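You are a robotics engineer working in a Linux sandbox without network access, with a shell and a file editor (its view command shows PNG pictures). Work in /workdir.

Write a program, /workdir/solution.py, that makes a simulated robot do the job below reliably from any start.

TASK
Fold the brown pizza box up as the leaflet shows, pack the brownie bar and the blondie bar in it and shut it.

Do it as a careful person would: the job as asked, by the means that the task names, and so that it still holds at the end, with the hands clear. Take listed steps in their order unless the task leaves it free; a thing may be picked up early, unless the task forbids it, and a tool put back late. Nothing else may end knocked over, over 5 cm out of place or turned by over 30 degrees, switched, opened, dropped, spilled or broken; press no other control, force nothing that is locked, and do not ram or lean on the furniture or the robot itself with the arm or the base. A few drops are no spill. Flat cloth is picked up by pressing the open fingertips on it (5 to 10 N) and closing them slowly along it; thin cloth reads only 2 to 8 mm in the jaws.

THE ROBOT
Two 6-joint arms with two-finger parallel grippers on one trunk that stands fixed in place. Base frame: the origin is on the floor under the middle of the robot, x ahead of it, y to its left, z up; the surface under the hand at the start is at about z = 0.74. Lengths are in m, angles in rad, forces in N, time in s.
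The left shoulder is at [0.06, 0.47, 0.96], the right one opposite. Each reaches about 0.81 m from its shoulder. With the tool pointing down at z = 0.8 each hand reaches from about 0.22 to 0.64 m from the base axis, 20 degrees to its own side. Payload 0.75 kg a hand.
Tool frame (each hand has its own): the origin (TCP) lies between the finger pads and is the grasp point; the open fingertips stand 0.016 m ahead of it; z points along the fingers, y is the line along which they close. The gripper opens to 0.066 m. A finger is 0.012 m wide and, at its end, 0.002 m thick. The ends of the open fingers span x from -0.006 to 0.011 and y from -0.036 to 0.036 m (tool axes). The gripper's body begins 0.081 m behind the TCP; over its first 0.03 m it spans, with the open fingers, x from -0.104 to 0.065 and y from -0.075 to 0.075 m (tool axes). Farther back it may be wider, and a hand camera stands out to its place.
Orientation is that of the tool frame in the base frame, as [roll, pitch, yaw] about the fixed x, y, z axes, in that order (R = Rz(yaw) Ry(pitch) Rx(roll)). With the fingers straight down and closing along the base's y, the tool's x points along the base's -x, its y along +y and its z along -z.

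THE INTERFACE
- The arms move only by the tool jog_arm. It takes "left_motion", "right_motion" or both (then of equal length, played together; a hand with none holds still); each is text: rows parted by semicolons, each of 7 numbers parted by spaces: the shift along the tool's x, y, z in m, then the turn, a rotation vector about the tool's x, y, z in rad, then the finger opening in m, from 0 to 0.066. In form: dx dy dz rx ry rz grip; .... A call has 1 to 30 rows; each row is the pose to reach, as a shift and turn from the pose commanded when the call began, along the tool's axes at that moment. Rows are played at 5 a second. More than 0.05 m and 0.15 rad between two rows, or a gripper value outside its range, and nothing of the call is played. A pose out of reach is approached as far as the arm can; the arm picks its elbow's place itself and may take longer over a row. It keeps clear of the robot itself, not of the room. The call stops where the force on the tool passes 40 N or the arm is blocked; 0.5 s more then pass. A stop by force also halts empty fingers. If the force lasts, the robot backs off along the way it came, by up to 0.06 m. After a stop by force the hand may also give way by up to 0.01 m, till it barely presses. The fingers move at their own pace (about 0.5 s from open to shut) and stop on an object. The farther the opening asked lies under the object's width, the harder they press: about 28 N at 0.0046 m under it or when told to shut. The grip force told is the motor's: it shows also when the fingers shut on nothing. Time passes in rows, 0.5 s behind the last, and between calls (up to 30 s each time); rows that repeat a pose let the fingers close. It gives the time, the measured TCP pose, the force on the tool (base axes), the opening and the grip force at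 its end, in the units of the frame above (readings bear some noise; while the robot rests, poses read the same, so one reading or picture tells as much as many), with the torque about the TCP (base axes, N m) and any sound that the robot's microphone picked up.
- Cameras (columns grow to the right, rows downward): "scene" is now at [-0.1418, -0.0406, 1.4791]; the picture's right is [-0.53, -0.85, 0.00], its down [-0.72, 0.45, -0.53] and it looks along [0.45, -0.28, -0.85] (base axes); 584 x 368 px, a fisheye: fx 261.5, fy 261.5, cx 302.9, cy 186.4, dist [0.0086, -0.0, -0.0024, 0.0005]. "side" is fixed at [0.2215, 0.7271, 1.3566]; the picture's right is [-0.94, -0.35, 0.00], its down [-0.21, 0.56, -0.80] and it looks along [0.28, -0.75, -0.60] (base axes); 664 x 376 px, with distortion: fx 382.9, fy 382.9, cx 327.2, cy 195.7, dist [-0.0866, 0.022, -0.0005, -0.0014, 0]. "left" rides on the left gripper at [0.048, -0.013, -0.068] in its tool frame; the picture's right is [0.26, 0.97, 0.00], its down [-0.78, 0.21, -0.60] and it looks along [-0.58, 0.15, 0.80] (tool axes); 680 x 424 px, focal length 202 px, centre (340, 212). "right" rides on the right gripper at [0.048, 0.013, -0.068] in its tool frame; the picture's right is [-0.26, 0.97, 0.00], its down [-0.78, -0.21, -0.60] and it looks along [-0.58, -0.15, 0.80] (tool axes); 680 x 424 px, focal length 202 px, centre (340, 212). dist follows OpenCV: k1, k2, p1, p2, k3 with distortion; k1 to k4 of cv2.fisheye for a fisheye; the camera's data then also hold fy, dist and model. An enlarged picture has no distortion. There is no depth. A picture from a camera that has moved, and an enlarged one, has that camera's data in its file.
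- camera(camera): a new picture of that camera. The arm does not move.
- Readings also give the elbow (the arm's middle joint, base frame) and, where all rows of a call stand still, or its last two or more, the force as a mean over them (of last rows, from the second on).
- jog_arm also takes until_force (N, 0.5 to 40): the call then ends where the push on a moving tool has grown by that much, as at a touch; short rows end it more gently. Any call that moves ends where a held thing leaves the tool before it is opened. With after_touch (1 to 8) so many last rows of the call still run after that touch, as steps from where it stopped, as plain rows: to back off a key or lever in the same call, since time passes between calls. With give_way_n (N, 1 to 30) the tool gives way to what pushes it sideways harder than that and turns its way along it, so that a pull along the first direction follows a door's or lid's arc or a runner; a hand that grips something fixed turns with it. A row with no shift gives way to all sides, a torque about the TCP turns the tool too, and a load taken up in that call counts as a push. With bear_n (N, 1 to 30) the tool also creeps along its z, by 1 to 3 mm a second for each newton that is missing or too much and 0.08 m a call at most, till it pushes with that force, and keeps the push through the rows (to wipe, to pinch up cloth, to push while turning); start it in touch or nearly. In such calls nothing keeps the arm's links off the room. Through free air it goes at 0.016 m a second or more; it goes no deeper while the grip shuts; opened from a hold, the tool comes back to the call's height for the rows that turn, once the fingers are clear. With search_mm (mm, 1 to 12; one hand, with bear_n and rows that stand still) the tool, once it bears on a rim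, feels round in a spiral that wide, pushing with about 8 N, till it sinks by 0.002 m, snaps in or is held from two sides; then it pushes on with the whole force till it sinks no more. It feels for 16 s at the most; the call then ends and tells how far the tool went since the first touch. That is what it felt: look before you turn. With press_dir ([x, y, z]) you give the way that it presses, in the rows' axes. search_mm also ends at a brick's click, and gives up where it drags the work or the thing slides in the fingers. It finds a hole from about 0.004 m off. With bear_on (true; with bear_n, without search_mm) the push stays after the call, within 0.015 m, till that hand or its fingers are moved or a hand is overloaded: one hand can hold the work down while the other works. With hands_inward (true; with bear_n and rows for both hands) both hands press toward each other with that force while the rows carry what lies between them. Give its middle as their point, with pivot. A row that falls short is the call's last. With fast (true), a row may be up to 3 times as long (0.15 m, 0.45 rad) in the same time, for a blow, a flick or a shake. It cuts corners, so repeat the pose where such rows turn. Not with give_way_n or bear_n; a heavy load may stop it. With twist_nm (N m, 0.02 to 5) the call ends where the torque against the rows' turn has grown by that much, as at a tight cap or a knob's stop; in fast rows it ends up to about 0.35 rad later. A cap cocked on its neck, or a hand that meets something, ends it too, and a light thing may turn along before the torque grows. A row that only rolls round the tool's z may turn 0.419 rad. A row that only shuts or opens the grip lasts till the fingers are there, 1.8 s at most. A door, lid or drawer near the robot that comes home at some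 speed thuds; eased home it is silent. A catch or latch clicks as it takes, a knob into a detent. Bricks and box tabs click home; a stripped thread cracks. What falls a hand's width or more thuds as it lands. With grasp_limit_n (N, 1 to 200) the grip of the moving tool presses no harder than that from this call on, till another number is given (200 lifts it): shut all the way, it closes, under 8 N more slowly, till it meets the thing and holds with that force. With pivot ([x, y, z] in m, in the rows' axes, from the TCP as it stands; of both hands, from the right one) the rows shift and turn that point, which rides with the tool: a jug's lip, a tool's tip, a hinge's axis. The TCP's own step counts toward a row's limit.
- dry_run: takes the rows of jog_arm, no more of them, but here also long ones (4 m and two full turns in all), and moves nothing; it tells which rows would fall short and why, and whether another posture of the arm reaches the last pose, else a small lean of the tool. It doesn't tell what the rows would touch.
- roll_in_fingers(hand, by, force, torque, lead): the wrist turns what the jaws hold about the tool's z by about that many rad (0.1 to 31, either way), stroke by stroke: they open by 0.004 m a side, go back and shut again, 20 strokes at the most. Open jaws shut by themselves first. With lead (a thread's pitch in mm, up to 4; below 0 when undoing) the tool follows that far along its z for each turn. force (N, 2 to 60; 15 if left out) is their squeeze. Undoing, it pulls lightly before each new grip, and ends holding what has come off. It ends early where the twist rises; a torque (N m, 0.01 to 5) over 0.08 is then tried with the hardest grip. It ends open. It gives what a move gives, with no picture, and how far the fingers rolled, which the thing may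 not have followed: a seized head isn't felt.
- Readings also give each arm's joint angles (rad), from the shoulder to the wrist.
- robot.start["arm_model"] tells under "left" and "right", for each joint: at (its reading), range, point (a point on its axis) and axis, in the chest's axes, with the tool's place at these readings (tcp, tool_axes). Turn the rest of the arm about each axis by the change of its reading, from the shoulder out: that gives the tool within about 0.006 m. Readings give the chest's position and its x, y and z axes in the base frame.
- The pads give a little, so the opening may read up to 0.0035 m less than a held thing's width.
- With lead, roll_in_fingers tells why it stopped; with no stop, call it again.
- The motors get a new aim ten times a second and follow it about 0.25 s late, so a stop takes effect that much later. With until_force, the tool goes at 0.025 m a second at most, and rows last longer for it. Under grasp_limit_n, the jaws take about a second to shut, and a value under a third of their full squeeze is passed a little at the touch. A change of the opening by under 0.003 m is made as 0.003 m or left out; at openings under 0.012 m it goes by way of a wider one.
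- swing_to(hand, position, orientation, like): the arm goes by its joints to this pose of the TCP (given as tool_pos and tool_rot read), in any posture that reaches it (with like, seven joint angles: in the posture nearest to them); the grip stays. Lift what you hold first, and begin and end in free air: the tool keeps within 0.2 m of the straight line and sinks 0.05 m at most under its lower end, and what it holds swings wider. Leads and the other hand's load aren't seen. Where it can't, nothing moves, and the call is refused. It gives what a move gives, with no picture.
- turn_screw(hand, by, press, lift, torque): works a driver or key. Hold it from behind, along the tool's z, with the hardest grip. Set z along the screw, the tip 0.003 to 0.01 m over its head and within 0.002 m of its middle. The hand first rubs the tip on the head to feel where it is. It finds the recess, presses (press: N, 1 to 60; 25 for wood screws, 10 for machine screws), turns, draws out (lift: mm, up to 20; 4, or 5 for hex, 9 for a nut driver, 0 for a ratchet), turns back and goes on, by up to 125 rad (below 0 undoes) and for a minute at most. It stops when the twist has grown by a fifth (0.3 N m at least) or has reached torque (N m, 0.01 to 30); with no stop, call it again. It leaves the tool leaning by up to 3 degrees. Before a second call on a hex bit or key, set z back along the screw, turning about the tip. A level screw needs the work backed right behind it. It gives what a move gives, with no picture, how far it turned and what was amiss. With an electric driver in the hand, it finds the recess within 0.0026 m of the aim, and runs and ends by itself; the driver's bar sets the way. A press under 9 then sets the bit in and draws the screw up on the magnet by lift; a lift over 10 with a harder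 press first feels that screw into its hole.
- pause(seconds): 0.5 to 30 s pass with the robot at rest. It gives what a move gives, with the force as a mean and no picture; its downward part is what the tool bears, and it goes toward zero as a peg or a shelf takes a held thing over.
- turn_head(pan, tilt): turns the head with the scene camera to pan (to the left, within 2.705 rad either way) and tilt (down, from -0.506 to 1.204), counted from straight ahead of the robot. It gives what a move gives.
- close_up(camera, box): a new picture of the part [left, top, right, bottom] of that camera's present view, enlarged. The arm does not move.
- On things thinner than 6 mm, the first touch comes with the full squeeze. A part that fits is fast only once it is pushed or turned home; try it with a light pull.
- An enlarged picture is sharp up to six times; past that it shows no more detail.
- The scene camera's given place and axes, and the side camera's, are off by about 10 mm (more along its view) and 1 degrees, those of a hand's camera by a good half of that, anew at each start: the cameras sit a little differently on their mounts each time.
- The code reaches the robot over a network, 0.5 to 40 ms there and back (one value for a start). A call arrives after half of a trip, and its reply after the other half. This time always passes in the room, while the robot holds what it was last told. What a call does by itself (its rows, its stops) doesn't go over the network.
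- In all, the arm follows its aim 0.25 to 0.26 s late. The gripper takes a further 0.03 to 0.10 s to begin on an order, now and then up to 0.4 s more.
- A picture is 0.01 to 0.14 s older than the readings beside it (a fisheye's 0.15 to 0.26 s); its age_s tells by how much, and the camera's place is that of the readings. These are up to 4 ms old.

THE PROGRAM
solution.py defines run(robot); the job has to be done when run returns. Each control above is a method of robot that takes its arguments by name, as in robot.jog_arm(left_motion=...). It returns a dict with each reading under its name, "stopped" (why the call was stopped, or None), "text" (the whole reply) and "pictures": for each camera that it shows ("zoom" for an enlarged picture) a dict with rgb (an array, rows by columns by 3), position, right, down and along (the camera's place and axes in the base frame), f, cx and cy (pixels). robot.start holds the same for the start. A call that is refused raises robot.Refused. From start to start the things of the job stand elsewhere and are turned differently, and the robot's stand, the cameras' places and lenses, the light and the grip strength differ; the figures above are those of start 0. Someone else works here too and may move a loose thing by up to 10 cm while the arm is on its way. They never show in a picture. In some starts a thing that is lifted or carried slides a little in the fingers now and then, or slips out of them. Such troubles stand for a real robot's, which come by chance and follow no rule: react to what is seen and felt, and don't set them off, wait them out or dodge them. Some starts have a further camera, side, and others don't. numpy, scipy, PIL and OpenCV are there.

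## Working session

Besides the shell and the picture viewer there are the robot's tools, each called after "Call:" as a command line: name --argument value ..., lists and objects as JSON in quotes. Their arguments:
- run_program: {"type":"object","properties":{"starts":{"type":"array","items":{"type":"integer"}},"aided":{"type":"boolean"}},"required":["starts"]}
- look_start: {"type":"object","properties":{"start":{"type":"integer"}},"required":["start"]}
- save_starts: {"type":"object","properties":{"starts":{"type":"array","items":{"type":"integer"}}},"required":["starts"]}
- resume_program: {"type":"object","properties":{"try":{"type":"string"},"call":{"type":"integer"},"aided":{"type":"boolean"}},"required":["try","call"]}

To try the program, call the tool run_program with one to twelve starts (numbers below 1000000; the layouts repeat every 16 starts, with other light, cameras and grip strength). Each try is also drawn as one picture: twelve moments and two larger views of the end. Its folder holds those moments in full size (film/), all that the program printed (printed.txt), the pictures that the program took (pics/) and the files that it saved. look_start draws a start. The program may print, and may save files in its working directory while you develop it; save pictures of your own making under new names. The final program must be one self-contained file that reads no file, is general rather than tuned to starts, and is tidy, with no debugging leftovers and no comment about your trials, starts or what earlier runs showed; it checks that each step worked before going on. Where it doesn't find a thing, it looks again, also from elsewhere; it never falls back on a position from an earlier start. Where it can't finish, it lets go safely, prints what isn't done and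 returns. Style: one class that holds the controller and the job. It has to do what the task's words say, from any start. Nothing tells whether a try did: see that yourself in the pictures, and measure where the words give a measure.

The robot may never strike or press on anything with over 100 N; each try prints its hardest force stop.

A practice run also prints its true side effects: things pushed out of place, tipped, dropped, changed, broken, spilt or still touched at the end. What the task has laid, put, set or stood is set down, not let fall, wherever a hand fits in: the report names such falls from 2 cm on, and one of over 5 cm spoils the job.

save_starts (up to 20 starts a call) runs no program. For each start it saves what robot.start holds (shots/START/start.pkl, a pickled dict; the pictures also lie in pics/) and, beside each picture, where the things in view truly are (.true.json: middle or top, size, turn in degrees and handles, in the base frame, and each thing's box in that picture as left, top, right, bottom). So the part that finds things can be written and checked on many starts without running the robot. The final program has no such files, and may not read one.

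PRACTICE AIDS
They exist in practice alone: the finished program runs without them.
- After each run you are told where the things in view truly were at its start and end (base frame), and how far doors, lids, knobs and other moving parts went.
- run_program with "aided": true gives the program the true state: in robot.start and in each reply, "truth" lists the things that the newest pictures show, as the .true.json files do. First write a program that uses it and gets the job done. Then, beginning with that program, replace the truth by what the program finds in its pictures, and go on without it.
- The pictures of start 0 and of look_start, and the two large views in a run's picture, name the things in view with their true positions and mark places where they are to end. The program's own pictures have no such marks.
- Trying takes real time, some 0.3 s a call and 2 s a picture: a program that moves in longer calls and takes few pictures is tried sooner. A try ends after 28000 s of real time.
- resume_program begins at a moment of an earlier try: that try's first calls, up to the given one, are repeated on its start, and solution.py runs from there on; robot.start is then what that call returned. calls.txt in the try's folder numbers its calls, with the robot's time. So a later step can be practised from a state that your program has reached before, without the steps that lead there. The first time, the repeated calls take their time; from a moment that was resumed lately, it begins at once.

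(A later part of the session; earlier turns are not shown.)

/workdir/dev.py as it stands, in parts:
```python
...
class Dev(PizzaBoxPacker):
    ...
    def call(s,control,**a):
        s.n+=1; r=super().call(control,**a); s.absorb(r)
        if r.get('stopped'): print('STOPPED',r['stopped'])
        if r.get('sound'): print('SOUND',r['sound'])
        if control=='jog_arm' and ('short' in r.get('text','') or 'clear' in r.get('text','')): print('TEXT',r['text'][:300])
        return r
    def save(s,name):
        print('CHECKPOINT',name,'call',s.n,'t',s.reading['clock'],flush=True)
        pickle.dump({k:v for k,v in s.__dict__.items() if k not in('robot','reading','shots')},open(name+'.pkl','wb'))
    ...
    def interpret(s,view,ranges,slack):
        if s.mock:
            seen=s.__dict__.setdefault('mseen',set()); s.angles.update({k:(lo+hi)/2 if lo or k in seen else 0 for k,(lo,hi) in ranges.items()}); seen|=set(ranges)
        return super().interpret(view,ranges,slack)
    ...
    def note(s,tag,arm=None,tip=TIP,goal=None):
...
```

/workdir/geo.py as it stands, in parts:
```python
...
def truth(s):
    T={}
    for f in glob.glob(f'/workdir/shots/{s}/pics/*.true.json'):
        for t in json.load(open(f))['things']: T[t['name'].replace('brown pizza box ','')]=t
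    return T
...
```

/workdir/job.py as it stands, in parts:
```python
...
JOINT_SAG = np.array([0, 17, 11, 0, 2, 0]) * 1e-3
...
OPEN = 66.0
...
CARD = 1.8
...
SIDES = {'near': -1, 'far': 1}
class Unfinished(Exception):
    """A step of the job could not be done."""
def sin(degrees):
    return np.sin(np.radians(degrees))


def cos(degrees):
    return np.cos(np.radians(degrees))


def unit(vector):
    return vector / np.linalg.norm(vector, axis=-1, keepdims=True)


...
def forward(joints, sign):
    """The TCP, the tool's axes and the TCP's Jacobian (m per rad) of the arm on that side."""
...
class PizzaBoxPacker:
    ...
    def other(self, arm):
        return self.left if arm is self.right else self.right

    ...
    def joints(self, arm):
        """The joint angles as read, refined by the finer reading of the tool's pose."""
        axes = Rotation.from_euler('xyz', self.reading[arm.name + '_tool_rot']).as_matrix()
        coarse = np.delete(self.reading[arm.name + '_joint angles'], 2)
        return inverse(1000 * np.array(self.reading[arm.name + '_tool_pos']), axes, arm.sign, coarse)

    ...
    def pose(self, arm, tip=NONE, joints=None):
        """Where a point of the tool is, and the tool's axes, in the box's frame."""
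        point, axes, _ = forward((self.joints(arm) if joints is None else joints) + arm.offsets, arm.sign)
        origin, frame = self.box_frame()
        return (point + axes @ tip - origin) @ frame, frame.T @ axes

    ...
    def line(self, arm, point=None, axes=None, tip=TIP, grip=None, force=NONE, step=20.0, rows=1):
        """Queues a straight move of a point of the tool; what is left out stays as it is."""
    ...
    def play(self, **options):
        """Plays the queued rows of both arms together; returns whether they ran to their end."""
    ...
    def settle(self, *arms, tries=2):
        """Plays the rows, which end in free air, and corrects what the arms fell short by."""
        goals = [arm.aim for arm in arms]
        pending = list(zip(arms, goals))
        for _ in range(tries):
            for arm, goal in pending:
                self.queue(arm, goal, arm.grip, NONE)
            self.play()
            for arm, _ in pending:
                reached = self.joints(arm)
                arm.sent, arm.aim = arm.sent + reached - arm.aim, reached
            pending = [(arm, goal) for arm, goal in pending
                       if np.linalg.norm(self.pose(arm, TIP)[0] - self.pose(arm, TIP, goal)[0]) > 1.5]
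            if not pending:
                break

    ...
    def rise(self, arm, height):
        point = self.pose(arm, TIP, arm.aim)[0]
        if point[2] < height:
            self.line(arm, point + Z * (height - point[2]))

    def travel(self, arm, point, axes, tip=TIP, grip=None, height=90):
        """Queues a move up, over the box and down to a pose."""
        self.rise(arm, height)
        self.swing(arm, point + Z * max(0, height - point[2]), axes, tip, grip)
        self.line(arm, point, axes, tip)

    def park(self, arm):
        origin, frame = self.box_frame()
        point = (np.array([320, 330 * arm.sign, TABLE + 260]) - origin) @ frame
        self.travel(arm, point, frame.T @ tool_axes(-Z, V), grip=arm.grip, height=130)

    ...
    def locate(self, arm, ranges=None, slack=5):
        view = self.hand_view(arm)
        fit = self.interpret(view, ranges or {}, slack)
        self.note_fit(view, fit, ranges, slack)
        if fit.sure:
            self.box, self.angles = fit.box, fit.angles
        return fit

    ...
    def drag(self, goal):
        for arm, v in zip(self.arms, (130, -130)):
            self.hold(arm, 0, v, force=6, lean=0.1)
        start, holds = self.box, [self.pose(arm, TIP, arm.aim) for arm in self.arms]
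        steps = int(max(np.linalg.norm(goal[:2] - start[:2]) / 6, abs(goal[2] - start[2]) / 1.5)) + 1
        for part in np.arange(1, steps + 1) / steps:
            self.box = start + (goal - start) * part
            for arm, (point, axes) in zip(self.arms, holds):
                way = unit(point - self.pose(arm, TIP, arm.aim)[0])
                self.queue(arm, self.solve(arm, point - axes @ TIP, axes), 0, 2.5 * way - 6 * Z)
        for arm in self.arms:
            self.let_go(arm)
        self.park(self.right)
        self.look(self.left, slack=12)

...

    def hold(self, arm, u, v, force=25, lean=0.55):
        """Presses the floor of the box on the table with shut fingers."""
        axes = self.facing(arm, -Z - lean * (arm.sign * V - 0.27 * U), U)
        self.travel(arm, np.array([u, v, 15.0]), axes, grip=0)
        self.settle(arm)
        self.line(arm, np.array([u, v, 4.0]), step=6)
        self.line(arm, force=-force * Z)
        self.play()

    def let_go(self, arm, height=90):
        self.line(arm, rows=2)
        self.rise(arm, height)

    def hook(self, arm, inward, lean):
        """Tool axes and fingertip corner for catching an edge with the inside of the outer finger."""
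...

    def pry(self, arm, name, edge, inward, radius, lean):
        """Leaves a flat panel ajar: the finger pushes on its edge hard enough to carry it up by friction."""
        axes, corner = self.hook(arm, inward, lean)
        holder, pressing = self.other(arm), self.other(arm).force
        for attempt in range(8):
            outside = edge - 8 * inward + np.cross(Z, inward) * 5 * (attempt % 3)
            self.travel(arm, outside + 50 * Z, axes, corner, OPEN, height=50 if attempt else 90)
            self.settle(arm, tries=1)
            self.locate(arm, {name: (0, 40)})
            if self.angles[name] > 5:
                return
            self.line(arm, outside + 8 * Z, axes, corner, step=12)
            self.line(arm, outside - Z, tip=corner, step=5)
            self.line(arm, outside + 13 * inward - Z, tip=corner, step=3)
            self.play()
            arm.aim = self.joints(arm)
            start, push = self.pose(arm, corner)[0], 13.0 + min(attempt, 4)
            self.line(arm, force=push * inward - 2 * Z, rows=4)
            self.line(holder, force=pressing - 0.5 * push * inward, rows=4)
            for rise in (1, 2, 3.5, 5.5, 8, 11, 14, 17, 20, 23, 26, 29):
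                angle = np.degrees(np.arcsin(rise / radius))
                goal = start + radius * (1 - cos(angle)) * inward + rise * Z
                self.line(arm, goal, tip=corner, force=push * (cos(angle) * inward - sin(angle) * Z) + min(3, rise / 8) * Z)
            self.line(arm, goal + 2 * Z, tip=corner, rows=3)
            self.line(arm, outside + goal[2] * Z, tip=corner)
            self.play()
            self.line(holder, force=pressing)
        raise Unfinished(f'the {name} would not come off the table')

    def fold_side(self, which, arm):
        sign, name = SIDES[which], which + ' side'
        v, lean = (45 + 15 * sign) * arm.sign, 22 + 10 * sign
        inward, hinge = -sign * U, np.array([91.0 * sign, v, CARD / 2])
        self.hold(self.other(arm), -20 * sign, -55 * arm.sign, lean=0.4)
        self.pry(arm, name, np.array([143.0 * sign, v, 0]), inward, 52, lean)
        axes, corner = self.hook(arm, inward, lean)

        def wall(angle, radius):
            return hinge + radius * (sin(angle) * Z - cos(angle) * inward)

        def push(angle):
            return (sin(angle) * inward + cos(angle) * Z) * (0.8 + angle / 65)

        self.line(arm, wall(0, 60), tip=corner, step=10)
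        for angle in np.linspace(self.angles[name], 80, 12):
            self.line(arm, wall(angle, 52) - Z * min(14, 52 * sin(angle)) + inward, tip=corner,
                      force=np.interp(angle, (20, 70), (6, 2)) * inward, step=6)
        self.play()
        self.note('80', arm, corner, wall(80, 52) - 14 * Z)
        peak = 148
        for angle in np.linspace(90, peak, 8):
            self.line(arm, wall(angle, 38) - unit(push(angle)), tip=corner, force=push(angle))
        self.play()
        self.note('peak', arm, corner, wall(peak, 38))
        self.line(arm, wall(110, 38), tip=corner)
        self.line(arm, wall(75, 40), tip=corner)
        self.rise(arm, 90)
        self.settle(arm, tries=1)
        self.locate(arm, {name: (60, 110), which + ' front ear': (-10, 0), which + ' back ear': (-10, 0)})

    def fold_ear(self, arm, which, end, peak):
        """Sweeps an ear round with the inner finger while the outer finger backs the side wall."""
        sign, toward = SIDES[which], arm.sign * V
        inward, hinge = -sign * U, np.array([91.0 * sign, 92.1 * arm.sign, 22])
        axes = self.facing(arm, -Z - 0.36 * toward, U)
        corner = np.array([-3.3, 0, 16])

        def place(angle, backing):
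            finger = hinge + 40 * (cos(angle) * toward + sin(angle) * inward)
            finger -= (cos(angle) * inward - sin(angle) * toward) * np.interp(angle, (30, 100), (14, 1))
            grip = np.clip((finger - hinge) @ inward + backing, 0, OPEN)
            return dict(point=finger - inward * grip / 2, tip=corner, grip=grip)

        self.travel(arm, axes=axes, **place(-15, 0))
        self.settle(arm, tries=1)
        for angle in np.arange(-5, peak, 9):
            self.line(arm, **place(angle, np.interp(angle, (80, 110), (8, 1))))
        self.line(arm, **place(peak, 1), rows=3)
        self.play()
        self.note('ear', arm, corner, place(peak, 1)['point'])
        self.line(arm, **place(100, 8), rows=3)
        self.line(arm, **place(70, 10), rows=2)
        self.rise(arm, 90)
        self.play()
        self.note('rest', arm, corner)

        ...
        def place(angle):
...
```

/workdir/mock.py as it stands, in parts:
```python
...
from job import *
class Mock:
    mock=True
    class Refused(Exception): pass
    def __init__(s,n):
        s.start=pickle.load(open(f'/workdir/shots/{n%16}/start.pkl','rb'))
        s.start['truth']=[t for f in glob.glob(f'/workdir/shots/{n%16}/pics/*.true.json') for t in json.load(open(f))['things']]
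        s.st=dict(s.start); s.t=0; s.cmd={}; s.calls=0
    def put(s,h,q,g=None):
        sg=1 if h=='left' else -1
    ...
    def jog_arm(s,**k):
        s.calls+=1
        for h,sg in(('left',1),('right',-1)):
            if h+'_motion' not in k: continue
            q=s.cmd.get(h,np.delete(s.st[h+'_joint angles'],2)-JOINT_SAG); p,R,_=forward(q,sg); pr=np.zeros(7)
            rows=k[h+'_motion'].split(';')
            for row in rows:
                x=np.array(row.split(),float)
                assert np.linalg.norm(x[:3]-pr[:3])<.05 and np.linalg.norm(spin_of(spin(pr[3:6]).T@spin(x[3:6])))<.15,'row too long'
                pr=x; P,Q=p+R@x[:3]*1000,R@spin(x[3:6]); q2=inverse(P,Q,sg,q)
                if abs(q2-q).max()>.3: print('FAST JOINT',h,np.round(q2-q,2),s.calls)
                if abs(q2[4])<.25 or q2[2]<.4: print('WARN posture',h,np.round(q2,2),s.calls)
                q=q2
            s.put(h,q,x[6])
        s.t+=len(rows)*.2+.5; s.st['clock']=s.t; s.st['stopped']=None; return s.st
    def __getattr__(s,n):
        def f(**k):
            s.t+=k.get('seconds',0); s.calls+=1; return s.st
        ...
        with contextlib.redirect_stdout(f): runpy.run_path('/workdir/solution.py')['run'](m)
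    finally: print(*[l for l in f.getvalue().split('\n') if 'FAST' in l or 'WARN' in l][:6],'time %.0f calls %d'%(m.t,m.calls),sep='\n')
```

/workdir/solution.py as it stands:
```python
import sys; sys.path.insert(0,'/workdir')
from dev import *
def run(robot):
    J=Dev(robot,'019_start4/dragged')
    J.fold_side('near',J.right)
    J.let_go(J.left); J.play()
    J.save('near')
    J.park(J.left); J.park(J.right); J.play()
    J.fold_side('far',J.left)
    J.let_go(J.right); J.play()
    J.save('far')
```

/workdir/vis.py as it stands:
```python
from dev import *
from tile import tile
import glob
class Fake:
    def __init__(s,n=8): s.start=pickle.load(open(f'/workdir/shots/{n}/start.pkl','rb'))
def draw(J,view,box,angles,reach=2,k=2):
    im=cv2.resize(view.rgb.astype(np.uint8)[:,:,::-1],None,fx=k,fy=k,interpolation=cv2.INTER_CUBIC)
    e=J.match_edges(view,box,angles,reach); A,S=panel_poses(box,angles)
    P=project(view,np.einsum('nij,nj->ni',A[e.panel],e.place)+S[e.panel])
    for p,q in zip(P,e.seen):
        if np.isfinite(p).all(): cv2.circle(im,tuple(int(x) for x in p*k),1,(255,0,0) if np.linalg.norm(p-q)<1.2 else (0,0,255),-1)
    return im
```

View /workdir/runs/022_start4/film.png

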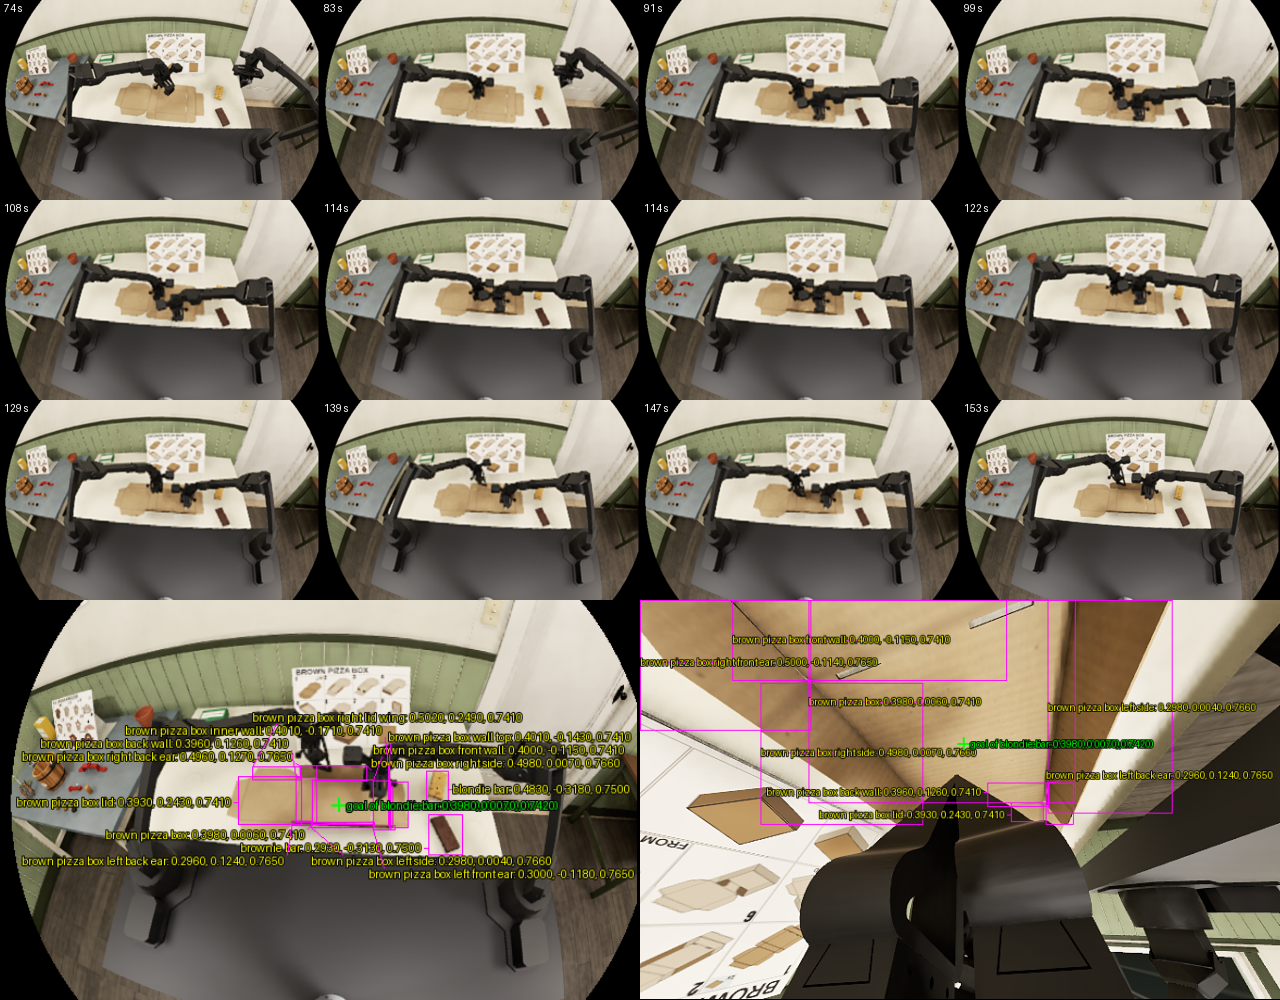

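```bash
cd /workdir && python3 - <<'E'
s=open('mock.py').read()
s=s.replace("class Mock:","""def cloud(q,sg,g=66):
    P,R,_=forward(q,sg)
    def bx(lo,hi,st=14): return np.stack(np.meshgrid(*[np.linspace(a,b,int((b-a)/st)+2) for a,b in zip(lo,hi)]),-1).reshape(-1,3)
    pts=[bx((-104,-22,-135),(0,22,-81)),bx((-35,-75,-135),(35,75,-81)),bx((-25,-30,-200),(25,30,-135)),bx((35,-35,-100),(75,35,-58))]
    pts+=[np.array([(x*(4+t*.3),k*(g/2+y*(2+t*.4)),16-t) for t in range(0,97,8) for x in(-1,1) for y in(0,1)]) for k in(-1,1)]
    return np.vstack(pts)@R.T+P
class Mock:""")
s=s.replace("""        s.calls+=1
        for h,sg""","""        s.calls+=1; path={}
        for h,sg""")
s=s.replace("                q=q2\n","                q=q2; path.setdefault(h,[]).append((q+JOINT_SAG,x[6]*1000))\n")
s=s.replace("        s.t+=len(rows)*.2+.5;","""        from scipy.spatial import cKDTree
        worst=999; plate=999
        for i in range(len(rows)):
            C=[cloud(*((path[h][i][0],sg,path[h][i][1]) if h in path else (np.delete(s.st[h+'_joint angles'],2),sg,s.st[h+'_grip_width']*1000))) for h,sg in(('left',1),('right',-1))]
            worst=min(worst,cKDTree(C[0]).query(C[1])[0].min()); A=np.vstack(C)
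            plate=min(plate,np.hypot(np.maximum(A[:,0]-180,0),np.maximum(A[:,2]-833,0)).min())
        if worst<25: print('WARN hands',round(worst),s.calls)
        if plate<15: print('WARN plate',round(plate),s.calls)
        s.t+=len(rows)*.2+.5;""")
s=s.replace("[:6]","[:12]")
open('mock.py','w').write(s)
E
python3 mock.py 4; ls runs/022_start4/pics | head -3; python3 - <<'E'
import cv2
im=cv2.imread('/workdir/runs/022_start4/film/08_129s.png'); print(im.shape)
im2=cv2.imread('/workdir/runs/022_start4/film/01_83s.png')
import numpy as np
cv2.imwrite('/workdir/tmp/a.png',np.hstack([cv2.resize(i[60:240,170:430],None,fx=3.3,fy=3.3,interpolation=cv2.INTER_CUBIC) for i in (im,im2)]))
E
```

```text
WARN hands 5 6
WARN hands 2 7
WARN hands 17 8
WARN hands 11 10
WARN plate 8 10
WARN hands 13 11
WARN hands 9 12
WARN hands 2 14
WARN hands 3 15
time 74 calls 29
058_right.json
058_right.png
063_right.json
(400, 640, 3)
```

View /workdir/tmp/a.png

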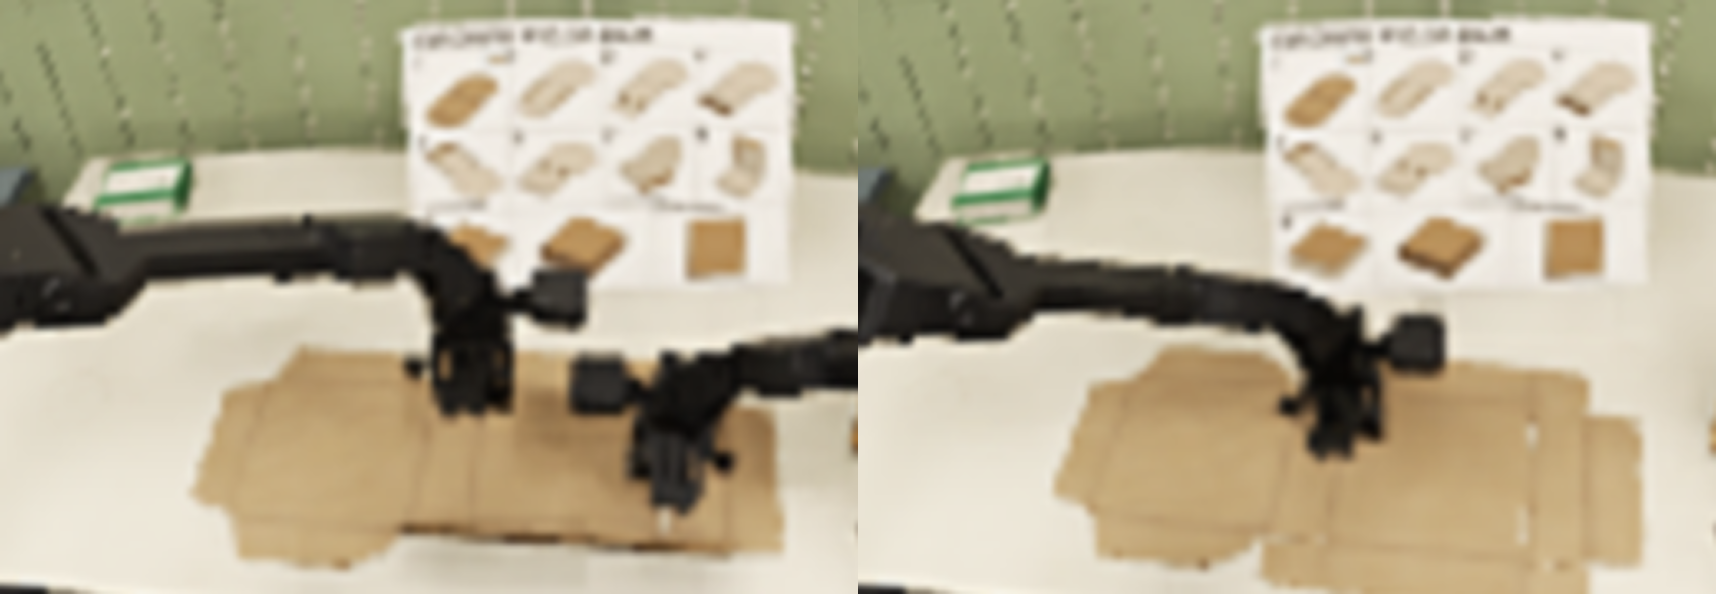

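```bash
cd /workdir
cat > solution.py <<'E'
import sys; sys.path.insert(0,'/workdir')
from dev import *
def run(robot):
    J=Dev(robot,'022_start4/far')
    for which,arm,seq in(('far',J.left,((140,0,0),(140,5,0),(140,20,0),(160,0,0),(178,0,0),(178,0,8))),('near',J.right,((165,0,0),(178,0,0),(178,0,10),(178,10,10)))):
        sign,name=SIDES[which],which+' side'
        v,lean=(55+5*sign)*arm.sign,22+10*sign
        inward,hinge=-sign*U,np.array([91.*sign,v,.9])
        J.park(arm); J.play()
        J.hold(J.other(arm),-45*sign,-75*arm.sign,lean=.5,force=15)
        axes,corner=J.hook(arm,inward,lean)
        wall=lambda a,r: hinge+r*(sin(a)*Z-cos(a)*inward)
        push=lambda a:(sin(a)*inward+cos(a)*Z)*(.8+a/65)
        J.travel(arm,wall(50,48),axes,corner,OPEN); J.settle(arm,tries=1)
        for peak,hold,F in seq:
            for a in np.linspace(70,peak,10): J.line(arm,wall(a,38)-unit(push(a)),tip=corner,force=push(a))
            if F: J.line(arm,force=-F*Z)
            J.play()
            if hold: J.call('pause',seconds=hold)
            J.note(f'{peak} {hold} {F}',arm,corner,wall(peak,38))
            for a in (135,100,50): J.line(arm,wall(a,44),tip=corner)
            J.play(); a0=J.truth[name]['now']; J.call('pause',seconds=6); print('   rest',a0,J.truth[name]['now']); J.shown[name]=a0
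        J.let_go(arm); J.play(); J.let_go(J.other(arm)); J.play()
E
python3 mock.py 4
```

```text
WARN hands 5 32
WARN hands 15 33
WARN hands 5 35
WARN hands 16 36
WARN hands 5 38
WARN hands 16 39
WARN hands 5 41
WARN hands 16 43
time 175 calls 46
```

```bash
cd /workdir && sed -i 's/v,lean=(55+5\*sign)\*arm.sign,22+10\*sign/v,lean=65*arm.sign,23+9*sign/; s/-45\*sign,-75\*arm.sign,lean=.5/15-55*sign,-78*arm.sign,lean=.55/' solution.py && python3 mock.py 4
```

```text
time 176 calls 47
```

Call:
resume_program --try "022_start4" --call 72 --aided true

```text
start 4: the program ran to its end; ended at 336 s after 45 calls; force stops 0; side effects: none; picture: runs/023_start4/film.png
truly, at the start (base frame, m): brown pizza box middle [0.343, -0.025, 0.741], turned -17.0 degrees; brownie bar middle [0.293, -0.313, 0.75], turned 20.0 degrees; brown pizza box inside top [0.343, -0.024, 0.742], turned -17.0 degrees; blondie bar middle [0.483, -0.318, 0.75], turned -19.0 degrees; brown pizza box left side middle [0.231, 0.009, 0.741], turned to 0.0 degrees (shut 90.0, open 0.0); brown pizza box front wall middle [0.308, -0.14, 0.741], turned to -0.0 degrees (shut 90.0, open 0.0); brown pizza box left front ear middle [0.196, -0.107, 0.741], turned to -0.0 degrees (shut 90.0, open 0.0); brown pizza box wall top middle [0.3, -0.168, 0.741], turned to -0.0 degrees (shut 90.0, open 0.0); brown pizza box back wall middle [0.378, 0.091, 0.741], turned to -0.0 degrees (shut 90.0, open 0.0); brown pizza box left back ear middle [0.266, 0.124, 0.741], turned to 0.0 degrees (shut 90.0, open 0.0); brown pizza box inner wall middle [0.291, -0.194, 0.741], turned to -0.0 degrees (shut 90.0, open 0.0); brown pizza box right side middle [0.455, -0.059, 0.741], turned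 to 0.0 degrees (shut 90.0, open 0.0); brown pizza box right front ear middle [0.419, -0.175, 0.741], turned to -0.0 degrees (shut 90.0, open 0.0); brown pizza box right back ear middle [0.489, 0.056, 0.741], turned to 0.0 degrees (shut 90.0, open 0.0); brown pizza box lid middle [0.412, 0.203, 0.741], turned to 0.0 degrees (shut 90.0, open 0.0); brown pizza box left lid wing middle [0.309, 0.238, 0.741], turned to 0.0 degrees (shut 90.0, open 0.0)
truly, at the end (base frame, m): brown pizza box middle [0.398, 0.008, 0.741], turned 3.0 degrees; brownie bar middle [0.293, -0.313, 0.75], turned 20.0 degrees; brown pizza box inside top [0.398, 0.009, 0.742], turned 3.0 degrees; blondie bar middle [0.483, -0.318, 0.75], turned -19.0 degrees; brown pizza box right back ear middle [0.488, 0.133, 0.766], turned to -10.5 degrees (shut 90.0, open 0.0); brown pizza box left side middle [0.311, 0.003, 0.767], turned to 99.0 degrees (shut 90.0, open 0.0); brown pizza box left front ear middle [0.298, -0.112, 0.769], turned to -41.7 degrees (shut 90.0, open 0.0); brown pizza box right side middle [0.49, 0.013, 0.767], turned to 86.2 degrees (shut 90.0, open 0.0); brown pizza box back wall middle [0.391, 0.129, 0.741], turned to 0.1 degrees (shut 90.0, open 0.0); brown pizza box front wall middle [0.405, -0.112, 0.741], turned to -0.0 degrees (shut 90.0, open 0.0); brown pizza box wall top middle [0.406, -0.141, 0.741], turned to 0.2 degrees (shut 90.0, open 0.0); brown pizza box left back ear middle [0.284, 0.113, 0.77], turned to -46.9 degrees (shut 90.0, open 0.0); brown pizza box inner wall middle [0.408, -0.169, 0.741], turned to -0.0 degrees (shut 90.0, open 0.0); brown pizza box right lid wing middle [0.492, 0.255, 0.741], turned to 0.0 degrees (shut 90.0, open 0.0); brown pizza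 box lid middle [0.384, 0.245, 0.741], turned to -0.1 degrees (shut 90.0, open 0.0); brown pizza box right front ear middle [0.503, -0.107, 0.766], turned to -10.5 degrees (shut 90.0, open 0.0)
truly, parts that move: brown pizza box left side turns from 90 (shut) to 0 (open) degrees: 0 at the start, 0 to 165.6 on the way, 99 at the end; brown pizza box front wall turns from 90 (shut) to 0 (open) degrees: -0 at the start, -0 to 0.3 on the way, -0 at the end; brown pizza box left front ear turns from 90 (shut) to 0 (open) degrees: -0 at the start, -74.6 to -0 on the way, -41.7 at the end; brown pizza box wall top turns from 90 (shut) to 0 (open) degrees: -0 at the start, -0 to 0.4 on the way, 0.2 at the end; brown pizza box back wall turns from 90 (shut) to 0 (open) degrees: -0 at the start, -0 to 0.3 on the way, 0.1 at the end; brown pizza box left back ear turns from 90 (shut) to 0 (open) degrees: 0 at the start, -82 to 0.1 on the way, -46.9 at the end; brown pizza box inner wall turns from 90 (shut) to 0 (open) degrees: -0 at the start, -0 to -0 on the way, -0 at the end; brown pizza box right side turns from 90 (shut) to 0 (open) degrees: 0 at the start, 0 to 150.1 on the way, 86.2 at the end
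140 0 0 err [ 2.3 -1.4  4.2] FS=138 NS=70
   rest 73.7 73.5
140 5 0 err [ 1.  -0.6  4.7] FS=138 FFE=-2 FBE=-2
   rest 81.2 81.1
140 20 0 err [ 0.  -1.1  5. ] FS=138
   rest 82.2 82.1
160 0 0 err [ 7.6 -2.2 11. ] FS=144 FFE=-9 FBE=-9
   rest 83.4 83.3
178 0 0 err [13.3 -3.3 18.2] FS=147 FFE=-16 FBE=-16 BOX [-5.   6.7  1.7]
   rest 84.5 84.4
178 0 8 err [12.4 -3.4 16.1] FS=150 FFE=-26 FBE=-26
   rest 86.4 86.4
165 0 0 err [-3.7 -1.5  9.1] FFE=-10 FBE=-10 NS=151 NFE=-26 NBE=-26 BOX [-5.   5.7  2.9]
   rest 78.4 78.4
178 0 0 err [-1.5 -0.5 11.6] NS=162 NFE=-66 NBE=-66
   rest 84.4 84.4
178 0 10 err [-0.5 -1.9  9.4] NS=166 NFE=-75 NBE=-82
   rest 90.0 89.8
178 10 10 err [ 0.3 -1.6  9.7] NS=166
   rest 99.1 99.0
```

```bash
cd /workdir
python3 - <<'E'
s=open('job.py').read()
s=s.replace("v, lean = (45 + 15 * sign) * arm.sign, 22 + 10 * sign","v, lean = 62 * arm.sign, 23 + 9 * sign")
s=s.replace("self.hold(self.other(arm), -20 * sign, -55 * arm.sign, lean=0.4)","self.hold(self.other(arm), 10 - 50 * sign, -72 * arm.sign)")
s=s.replace("peak = 148","peak = 156")
s=s.replace("""        self.play()
        self.note('peak', arm, corner, wall(peak, 38))
""","""        self.play()
        self.call('pause', seconds=5)
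        self.note('peak', arm, corner, wall(peak, 38))
""")
s=s.replace("""        self.play()
        self.note('ear', arm, corner, place(peak, 1)['point'])
""","""        self.play()
        self.call('pause', seconds=4)
        self.note('ear', arm, corner, place(peak, 1)['point'])
""")
s=s.replace("""        self.rise(arm, 90)
        self.play()
        self.note('rest', arm, corner)

    def raise_front""","""        self.rise(arm, 90)
        self.settle(arm, tries=1)
        self.locate(arm, {f'{which} {end} ear': (50, 110), which + ' side': (75, 95)})

    def raise_front""")
open('job.py','w').write(s)
E
cat > solution.py <<'E'
import sys; sys.path.insert(0,'/workdir')
from dev import *
def run(robot):
    J=Dev(robot,'019_start4/dragged')
    J.fold_side('far',J.left)
    J.let_go(J.right); J.park(J.right); J.play()
    J.fold_side('near',J.right)
    J.save('sides')
    J.fold_ear(J.right,'near','front',135)
    J.fold_ear(J.right,'far','front',135)
    J.save('ears')
E
python3 mock.py 4
```

```text
WARN posture right [ 0.8  0.6  1.9  1.   0.2 -1.5] 3
WARN posture right [ 0.9  0.6  1.9  1.1  0.2 -1.6] 3
WARN posture right [ 0.9  0.6  1.9  1.1  0.2 -1.6] 3
WARN posture right [ 0.9  0.6  1.9  1.1  0.2 -1.6] 3
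WARN posture right [ 0.9  0.6  1.9  1.1  0.2 -1.6] 3
WARN posture right [ 0.9  0.6  1.9  1.1  0.2 -1.6] 3
WARN posture right [ 0.9  0.6  1.9  1.1  0.2 -1.6] 3
WARN posture right [ 0.9  0.7  1.9  1.1  0.2 -1.6] 3
WARN posture right [ 0.9  0.7  2.   1.1  0.2 -1.6] 3
WARN posture right [ 0.9  0.7  2.   1.1  0.2 -1.6] 3
WARN posture right [ 0.8  0.7  2.   1.1  0.2 -1.6] 7
WARN posture right [ 0.8  0.7  2.   1.1  0.2 -1.6] 7
time 104 calls 40
```

```bash
cd /workdir && python3 - <<'E'
s=open('job.py').read()
s=s.replace("self.hold(self.other(arm), 10 - 50 * sign, -72 * arm.sign)","self.hold(self.other(arm), 20 - 40 * sign, -70 * arm.sign, lean=0.47 - 0.08 * sign)")
open('job.py','w').write(s)
s=open('mock.py').read()
s=s.replace("print(*[l for l in f.getvalue().split('\\n') if 'FAST' in l or 'WARN' in l][:12],","print(*list({(l[:12],l.split()[-1]):l for l in f.getvalue().split('\\n') if 'FAST' in l or 'WARN' in l}.values())[:14],")
open('mock.py','w').write(s)
E
python3 mock.py 4
```

```text
WARN plate 10 26
time 104 calls 40
```

Call:
resume_program --try "019_start4" --call 40 --aided true

```text
start 4: the program crashed; ended at 209 s after 50 calls; force stops 0; side effects: bake box is still touched; picture: runs/024_start4/film.png
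truly, at the start (base frame, m): brown pizza box middle [0.343, -0.025, 0.741], turned -17.0 degrees; brownie bar middle [0.293, -0.313, 0.75], turned 20.0 degrees; brown pizza box inside top [0.343, -0.024, 0.742], turned -17.0 degrees; blondie bar middle [0.483, -0.318, 0.75], turned -19.0 degrees; brown pizza box left side middle [0.231, 0.009, 0.741], turned to 0.0 degrees (shut 90.0, open 0.0); brown pizza box front wall middle [0.308, -0.14, 0.741], turned to -0.0 degrees (shut 90.0, open 0.0); brown pizza box left front ear middle [0.196, -0.107, 0.741], turned to -0.0 degrees (shut 90.0, open 0.0); brown pizza box wall top middle [0.3, -0.168, 0.741], turned to -0.0 degrees (shut 90.0, open 0.0); brown pizza box back wall middle [0.378, 0.091, 0.741], turned to -0.0 degrees (shut 90.0, open 0.0); brown pizza box left back ear middle [0.266, 0.124, 0.741], turned to 0.0 degrees (shut 90.0, open 0.0); brown pizza box inner wall middle [0.291, -0.194, 0.741], turned to -0.0 degrees (shut 90.0, open 0.0); brown pizza box right side middle [0.455, -0.059, 0.741], turned to 0.0 degrees (shut 90.0, open 0.0); brown pizza box right front ear middle [0.419, -0.175, 0.741], turned to -0.0 degrees (shut 90.0, open 0.0); brown pizza box right back ear middle [0.489, 0.056, 0.741], turned to 0.0 degrees (shut 90.0, open 0.0); brown pizza box lid middle [0.412, 0.203, 0.741], turned to 0.0 degrees (shut 90.0, open 0.0); brown pizza box left lid wing middle [0.309, 0.238, 0.741], turned to 0.0 degrees (shut 90.0, open 0.0)
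truly, at the end (base frame, m): brown pizza box middle [0.426, -0.018, 0.741], turned 26.0 degrees; brownie bar middle [0.293, -0.313, 0.75], turned 20.0 degrees; brown pizza box inside top [0.425, -0.017, 0.742], turned 26.0 degrees; blondie bar middle [0.483, -0.318, 0.75], turned -19.0 degrees; brown pizza box left side middle [0.32, -0.068, 0.741], turned to 0.1 degrees (shut 90.0, open 0.0); brown pizza box right back ear middle [0.459, 0.131, 0.766], turned to -0.1 degrees (shut 90.0, open 0.0); brown pizza box back wall middle [0.374, 0.091, 0.741], turned to 0.3 degrees (shut 90.0, open 0.0); brown pizza box right side middle [0.511, 0.023, 0.767], turned to 82.3 degrees (shut 90.0, open 0.0); brown pizza box left front ear middle [0.373, -0.178, 0.741], turned to 0.2 degrees (shut 90.0, open 0.0); brown pizza box left back ear middle [0.269, 0.04, 0.741], turned to 0.7 degrees (shut 90.0, open 0.0); brown pizza box front wall middle [0.478, -0.127, 0.741], turned to 0.4 degrees (shut 90.0, open 0.0); brown pizza box lid middle [0.323, 0.196, 0.741], turned to -0.3 degrees (shut 90.0, open 0.0); brown pizza box right lid wing middle [0.419, 0.247, 0.741], turned to 0.1 degrees (shut 90.0, open 0.0); brown pizza box wall top middle [0.49, -0.152, 0.741], turned to -0.1 degrees (shut 90.0, open 0.0); brown pizza box right front ear middle [0.563, -0.087, 0.767], turned to -0.1 degrees (shut 90.0, open 0.0); brown pizza box inner wall middle [0.502, -0.178, 0.742], turned to -0.1 degrees (shut 90.0, open 0.0)
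truly, parts that move: brown pizza box left side turns from 90 (shut) to 0 (open) degrees: 0 at the start, 0 to 0.1 on the way, 0.1 at the end; brown pizza box front wall turns from 90 (shut) to 0 (open) degrees: -0 at the start, -0 to 0.4 on the way, 0.4 at the end; brown pizza box left front ear turns from 90 (shut) to 0 (open) degrees: -0 at the start, -0 to 0.2 on the way, 0.2 at the end; brown pizza box wall top turns from 90 (shut) to 0 (open) degrees: -0 at the start, -0.1 to 0.4 on the way, -0.1 at the end; brown pizza box back wall turns from 90 (shut) to 0 (open) degrees: -0 at the start, -0 to 0.4 on the way, 0.3 at the end; brown pizza box left back ear turns from 90 (shut) to 0 (open) degrees: 0 at the start, 0 to 0.8 on the way, 0.7 at the end; brown pizza box inner wall turns from 90 (shut) to 0 (open) degrees: -0 at the start, -0.1 to -0 on the way, -0.1 at the end; brown pizza box right side turns from 90 (shut) to 0 (open) degrees: 0 at the start, 0 to 143.6 on the way, 82.3 at the end
  fit#44 138/202  dbox [ 0.5 -2.7 -0. ] true-fit [-3.8  5.4  0.5] FS:3/0
  fit#48 138/192  dbox [-3.6  2.7  2.3] true-fit [-4.2  4.8  0.5] FS:7/3
80 err [ 9.3  1.4 10. ] FS=64 BOX [-7.2  5.8  2.3]
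peak err [ 5.2 -2.2  7.2] FS=144 FFE=-12 FBE=-12
  fit#53 185/225  dbox [-3.1  2.   1.7] true-fit [-4.1  3.7  0.5] FS:82/83
  fit#60 244/377  dbox [ 0.4 -0.4 -0.3] true-fit [-4.6  2.1  0.2] FS:84/83
  fit#64 218/390  dbox [1.7 3.9 1.2] true-fit [-4.3 -3.8  0.8] FS:82/83
  fit#68 215/360  dbox [ 2.8 -1.9  2.1] true-fit [-4.1 -3.9  0.4] 
  fit#72 218/377  dbox [ 3.9 -2.2  2.6] true-fit [-3.  -3.7  0.7] FS:80/83
  fit#76 218/373  dbox [ 4.7 -2.8  3.1] true-fit [-2.7 -3.9  0.5] FS:79/83
  fit#80 213/357  dbox [ 5.9 -4.5  3.6] true-fit [-3.6 -1.5  0.4] FS:78/82
  fit#84 217/373  dbox [ 4.5 -0.9  3.6] true-fit [-2.2 -3.6  1. ] FS:73/82 FBE:2/-0
  fit#88 199/376  dbox [ 6.3 -2.7  4.2] true-fit [-1.5 -3.9  0.4] FS:71/82
Traceback (most recent call last):
  File "solution.py", line 7, in run
    J.fold_side('near',J.right)
    ~~~~~~~~~~~^^^^^^^^^^^^^^^^
  File "/workdir/job.py", line 678, in fold_side
    self.pry(arm, name, np.array([143.0 * sign, v, 0]), inward, 52, lean)
    ~~~~~~~~^^^^^^^^^^^^^^^^^^^^^^^^^^^^^^^^^^^^^^^^^^^^^^^^^^^^^^^^^^^^^
  File "/workdir/job.py", line 671, in pry
    raise Unfinished(f'the {name} would not come off the table')
job.Unfinished: the near side would not come off the table
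```

```bash
cd /workdir && python3 - <<'E'
s=open('job.py').read()
a=s.index("    def pry(self"); b=s.index("    def fold_ear(self")
s=s[:a]+'''    def pry(self, arm, name, edge, inward, radius, lean):
        """Gets a flat panel off the table. A hard push on its edge carries it up by friction and leaves it
        ajar; a second, lighter stroke then has the edge on the face of the finger."""
        axes, corner = self.hook(arm, inward, lean)
        holder, pressing = self.other(arm), self.other(arm).force
        for attempt in range(7):
            outside = edge - 8 * inward + np.cross(Z, inward) * 5 * (attempt % 3)
            self.travel(arm, outside + 55 * Z, axes, corner, OPEN, height=55 if attempt else 90)
            self.settle(arm, tries=1)
            self.locate(arm, {name: (0, 45)})
            if self.angles[name] > 15:
                return
            self.line(arm, outside + 8 * Z, axes, corner, step=12)
            self.line(arm, outside - Z, tip=corner, step=5)
            self.line(arm, outside + 13 * inward - Z, tip=corner, step=3)
            self.play()
            arm.aim = self.joints(arm)
            start, push = self.pose(arm, corner)[0], 14.0 + min(attempt, 3)
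            self.line(arm, force=push * inward - 2 * Z, rows=4)
            self.line(holder, force=pressing - 0.5 * push * inward, rows=4)
            for rise in (1, 2, 3.5, 5.5, 8, 11, 14, 17, 20, 23):
                angle = np.degrees(np.arcsin(rise / radius))
                goal = start + radius * (1 - cos(angle)) * inward + rise * Z
                self.line(arm, goal, tip=corner, force=push * (cos(angle) * inward - sin(angle) * Z) + min(3, rise / 8) * Z)
            self.play()
            self.note('lift', arm, corner, goal)
            self.line(holder, force=pressing - 2 * inward, rows=3)
            self.line(arm, goal + 2 * Z, tip=corner, rows=3)
            self.line(arm, outside + goal[2] * Z, tip=corner)
            self.line(arm, outside, tip=corner, step=8)
            self.line(arm, edge + 2 * inward, tip=corner, step=5)
            for angle in np.arange(8, 75, 6):
                goal = edge + (radius * (1 - cos(angle)) + 2) * inward + max(0, radius * sin(angle) - 9) * Z
                self.line(arm, goal, tip=corner, force=np.interp(angle, (25, 70), (7, 2)) * inward, step=6)
            self.play()
            self.note('scoop', arm, corner, goal)
            self.line(holder, force=pressing)
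            self.line(arm, outside + goal[2] * Z, tip=corner)
        raise Unfinished(f'the {name} would not come off the table')

    def fold_side(self, which, arm):
        sign, name, holder = SIDES[which], which + ' side', self.other(arm)
        v, lean = 25 + 25 * sign, 23 + 9 * sign
        inward, hinge = -sign * U, np.array([91.0 * sign, 62 * arm.sign, CARD / 2])
        self.hold(holder, 10 - 55 * sign, v, force=30)
        self.pry(arm, name, np.array([143.0 * sign, v, 0]), inward, 52, lean)
        self.hold(holder, 20 - 40 * sign, -70 * arm.sign, lean=0.47 - 0.08 * sign)
        axes, corner = self.hook(arm, inward, lean)

        def wall(angle, radius):
            return hinge + radius * (sin(angle) * Z - cos(angle) * inward)

        def push(angle):
            return (sin(angle) * inward + cos(angle) * Z) * (0.8 + angle / 65)

        self.travel(arm, wall(0, 58) + 12 * Z, axes, corner, height=55)
        peak = 158
        for angle in np.linspace(30, peak, 17):
            self.line(arm, wall(angle, 38) - unit(push(angle)), tip=corner, force=push(angle))
        self.play()
        self.call('pause', seconds=5)
        self.note('peak', arm, corner, wall(peak, 38))
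        self.line(arm, wall(110, 38), tip=corner)
        self.line(arm, wall(70, 40), tip=corner)
        self.rise(arm, 90)
        self.settle(arm, tries=1)
        self.locate(arm, {name: (60, 100), which + ' front ear': (-10, 0), which + ' back ear': (-10, 0)})

'''+s[b:]
s=s.replace("""        self.travel(arm, np.array([u, v, 15.0]), axes, grip=0)
        self.settle(arm)
""","""        if arm.force.any():
            self.line(arm, rows=2)
        self.travel(arm, np.array([u, v, 15.0]), axes, grip=0, height=15 if arm.force.any() else 90)
        self.settle(arm, tries=1)
""")
s=s.replace("""        if arm.force.any():
            self.line(arm, rows=2)
        self.travel(arm, np.array([u, v, 15.0]), axes, grip=0, height=15 if arm.force.any() else 90)
""","""        self.travel(arm, np.array([u, v, 15.0]), axes, grip=0, height=15 if arm.force.any() else 90)
""")
open('job.py','w').write(s)
E
python3 mock.py 4
```

```text
WARN hands 2 6
WARN hands 11 7
WARN hands 15 22
WARN hands 1 23
WARN hands 2 24
WARN plate 14 24
WARN hands 17 25
time 120 calls 42
```

```bash
cd /workdir && python3 - <<'E'
s=open('job.py').read()
s=s.replace("def hold(self, arm, u, v, force=25, lean=0.55):","def hold(self, arm, u, v, lean, force=25):")
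s=s.replace("-Z - lean * (arm.sign * V - 0.27 * U), U)","-np.array([*lean, 1]), U)")
s=s.replace("self.hold(arm, 0, v, force=6, lean=0.1)","self.hold(arm, 0, v, (0, 0.1 * arm.sign), force=6)")
s=s.replace("self.hold(holder, 10 - 55 * sign, v, force=30)","self.hold(holder, -70 * sign, v, (-0.05 - 0.3 * sign, 0.08 - 0.58 * sign), force=30)")
s=s.replace("self.hold(holder, 20 - 40 * sign, -70 * arm.sign, lean=0.47 - 0.08 * sign)","self.hold(holder, 20 - 40 * sign, -70 * arm.sign, (-0.12, 0.08 - 0.47 * sign))")
s=s.replace("for angle in np.arange(8, 75, 6):","for angle in np.arange(8, 69, 6):")
open('job.py','w').write(s)
E
python3 mock.py 4
```

```text
WARN hands 21 6
WARN hands 20 23
WARN hands 25 24
WARN plate 14 24
time 120 calls 42
```

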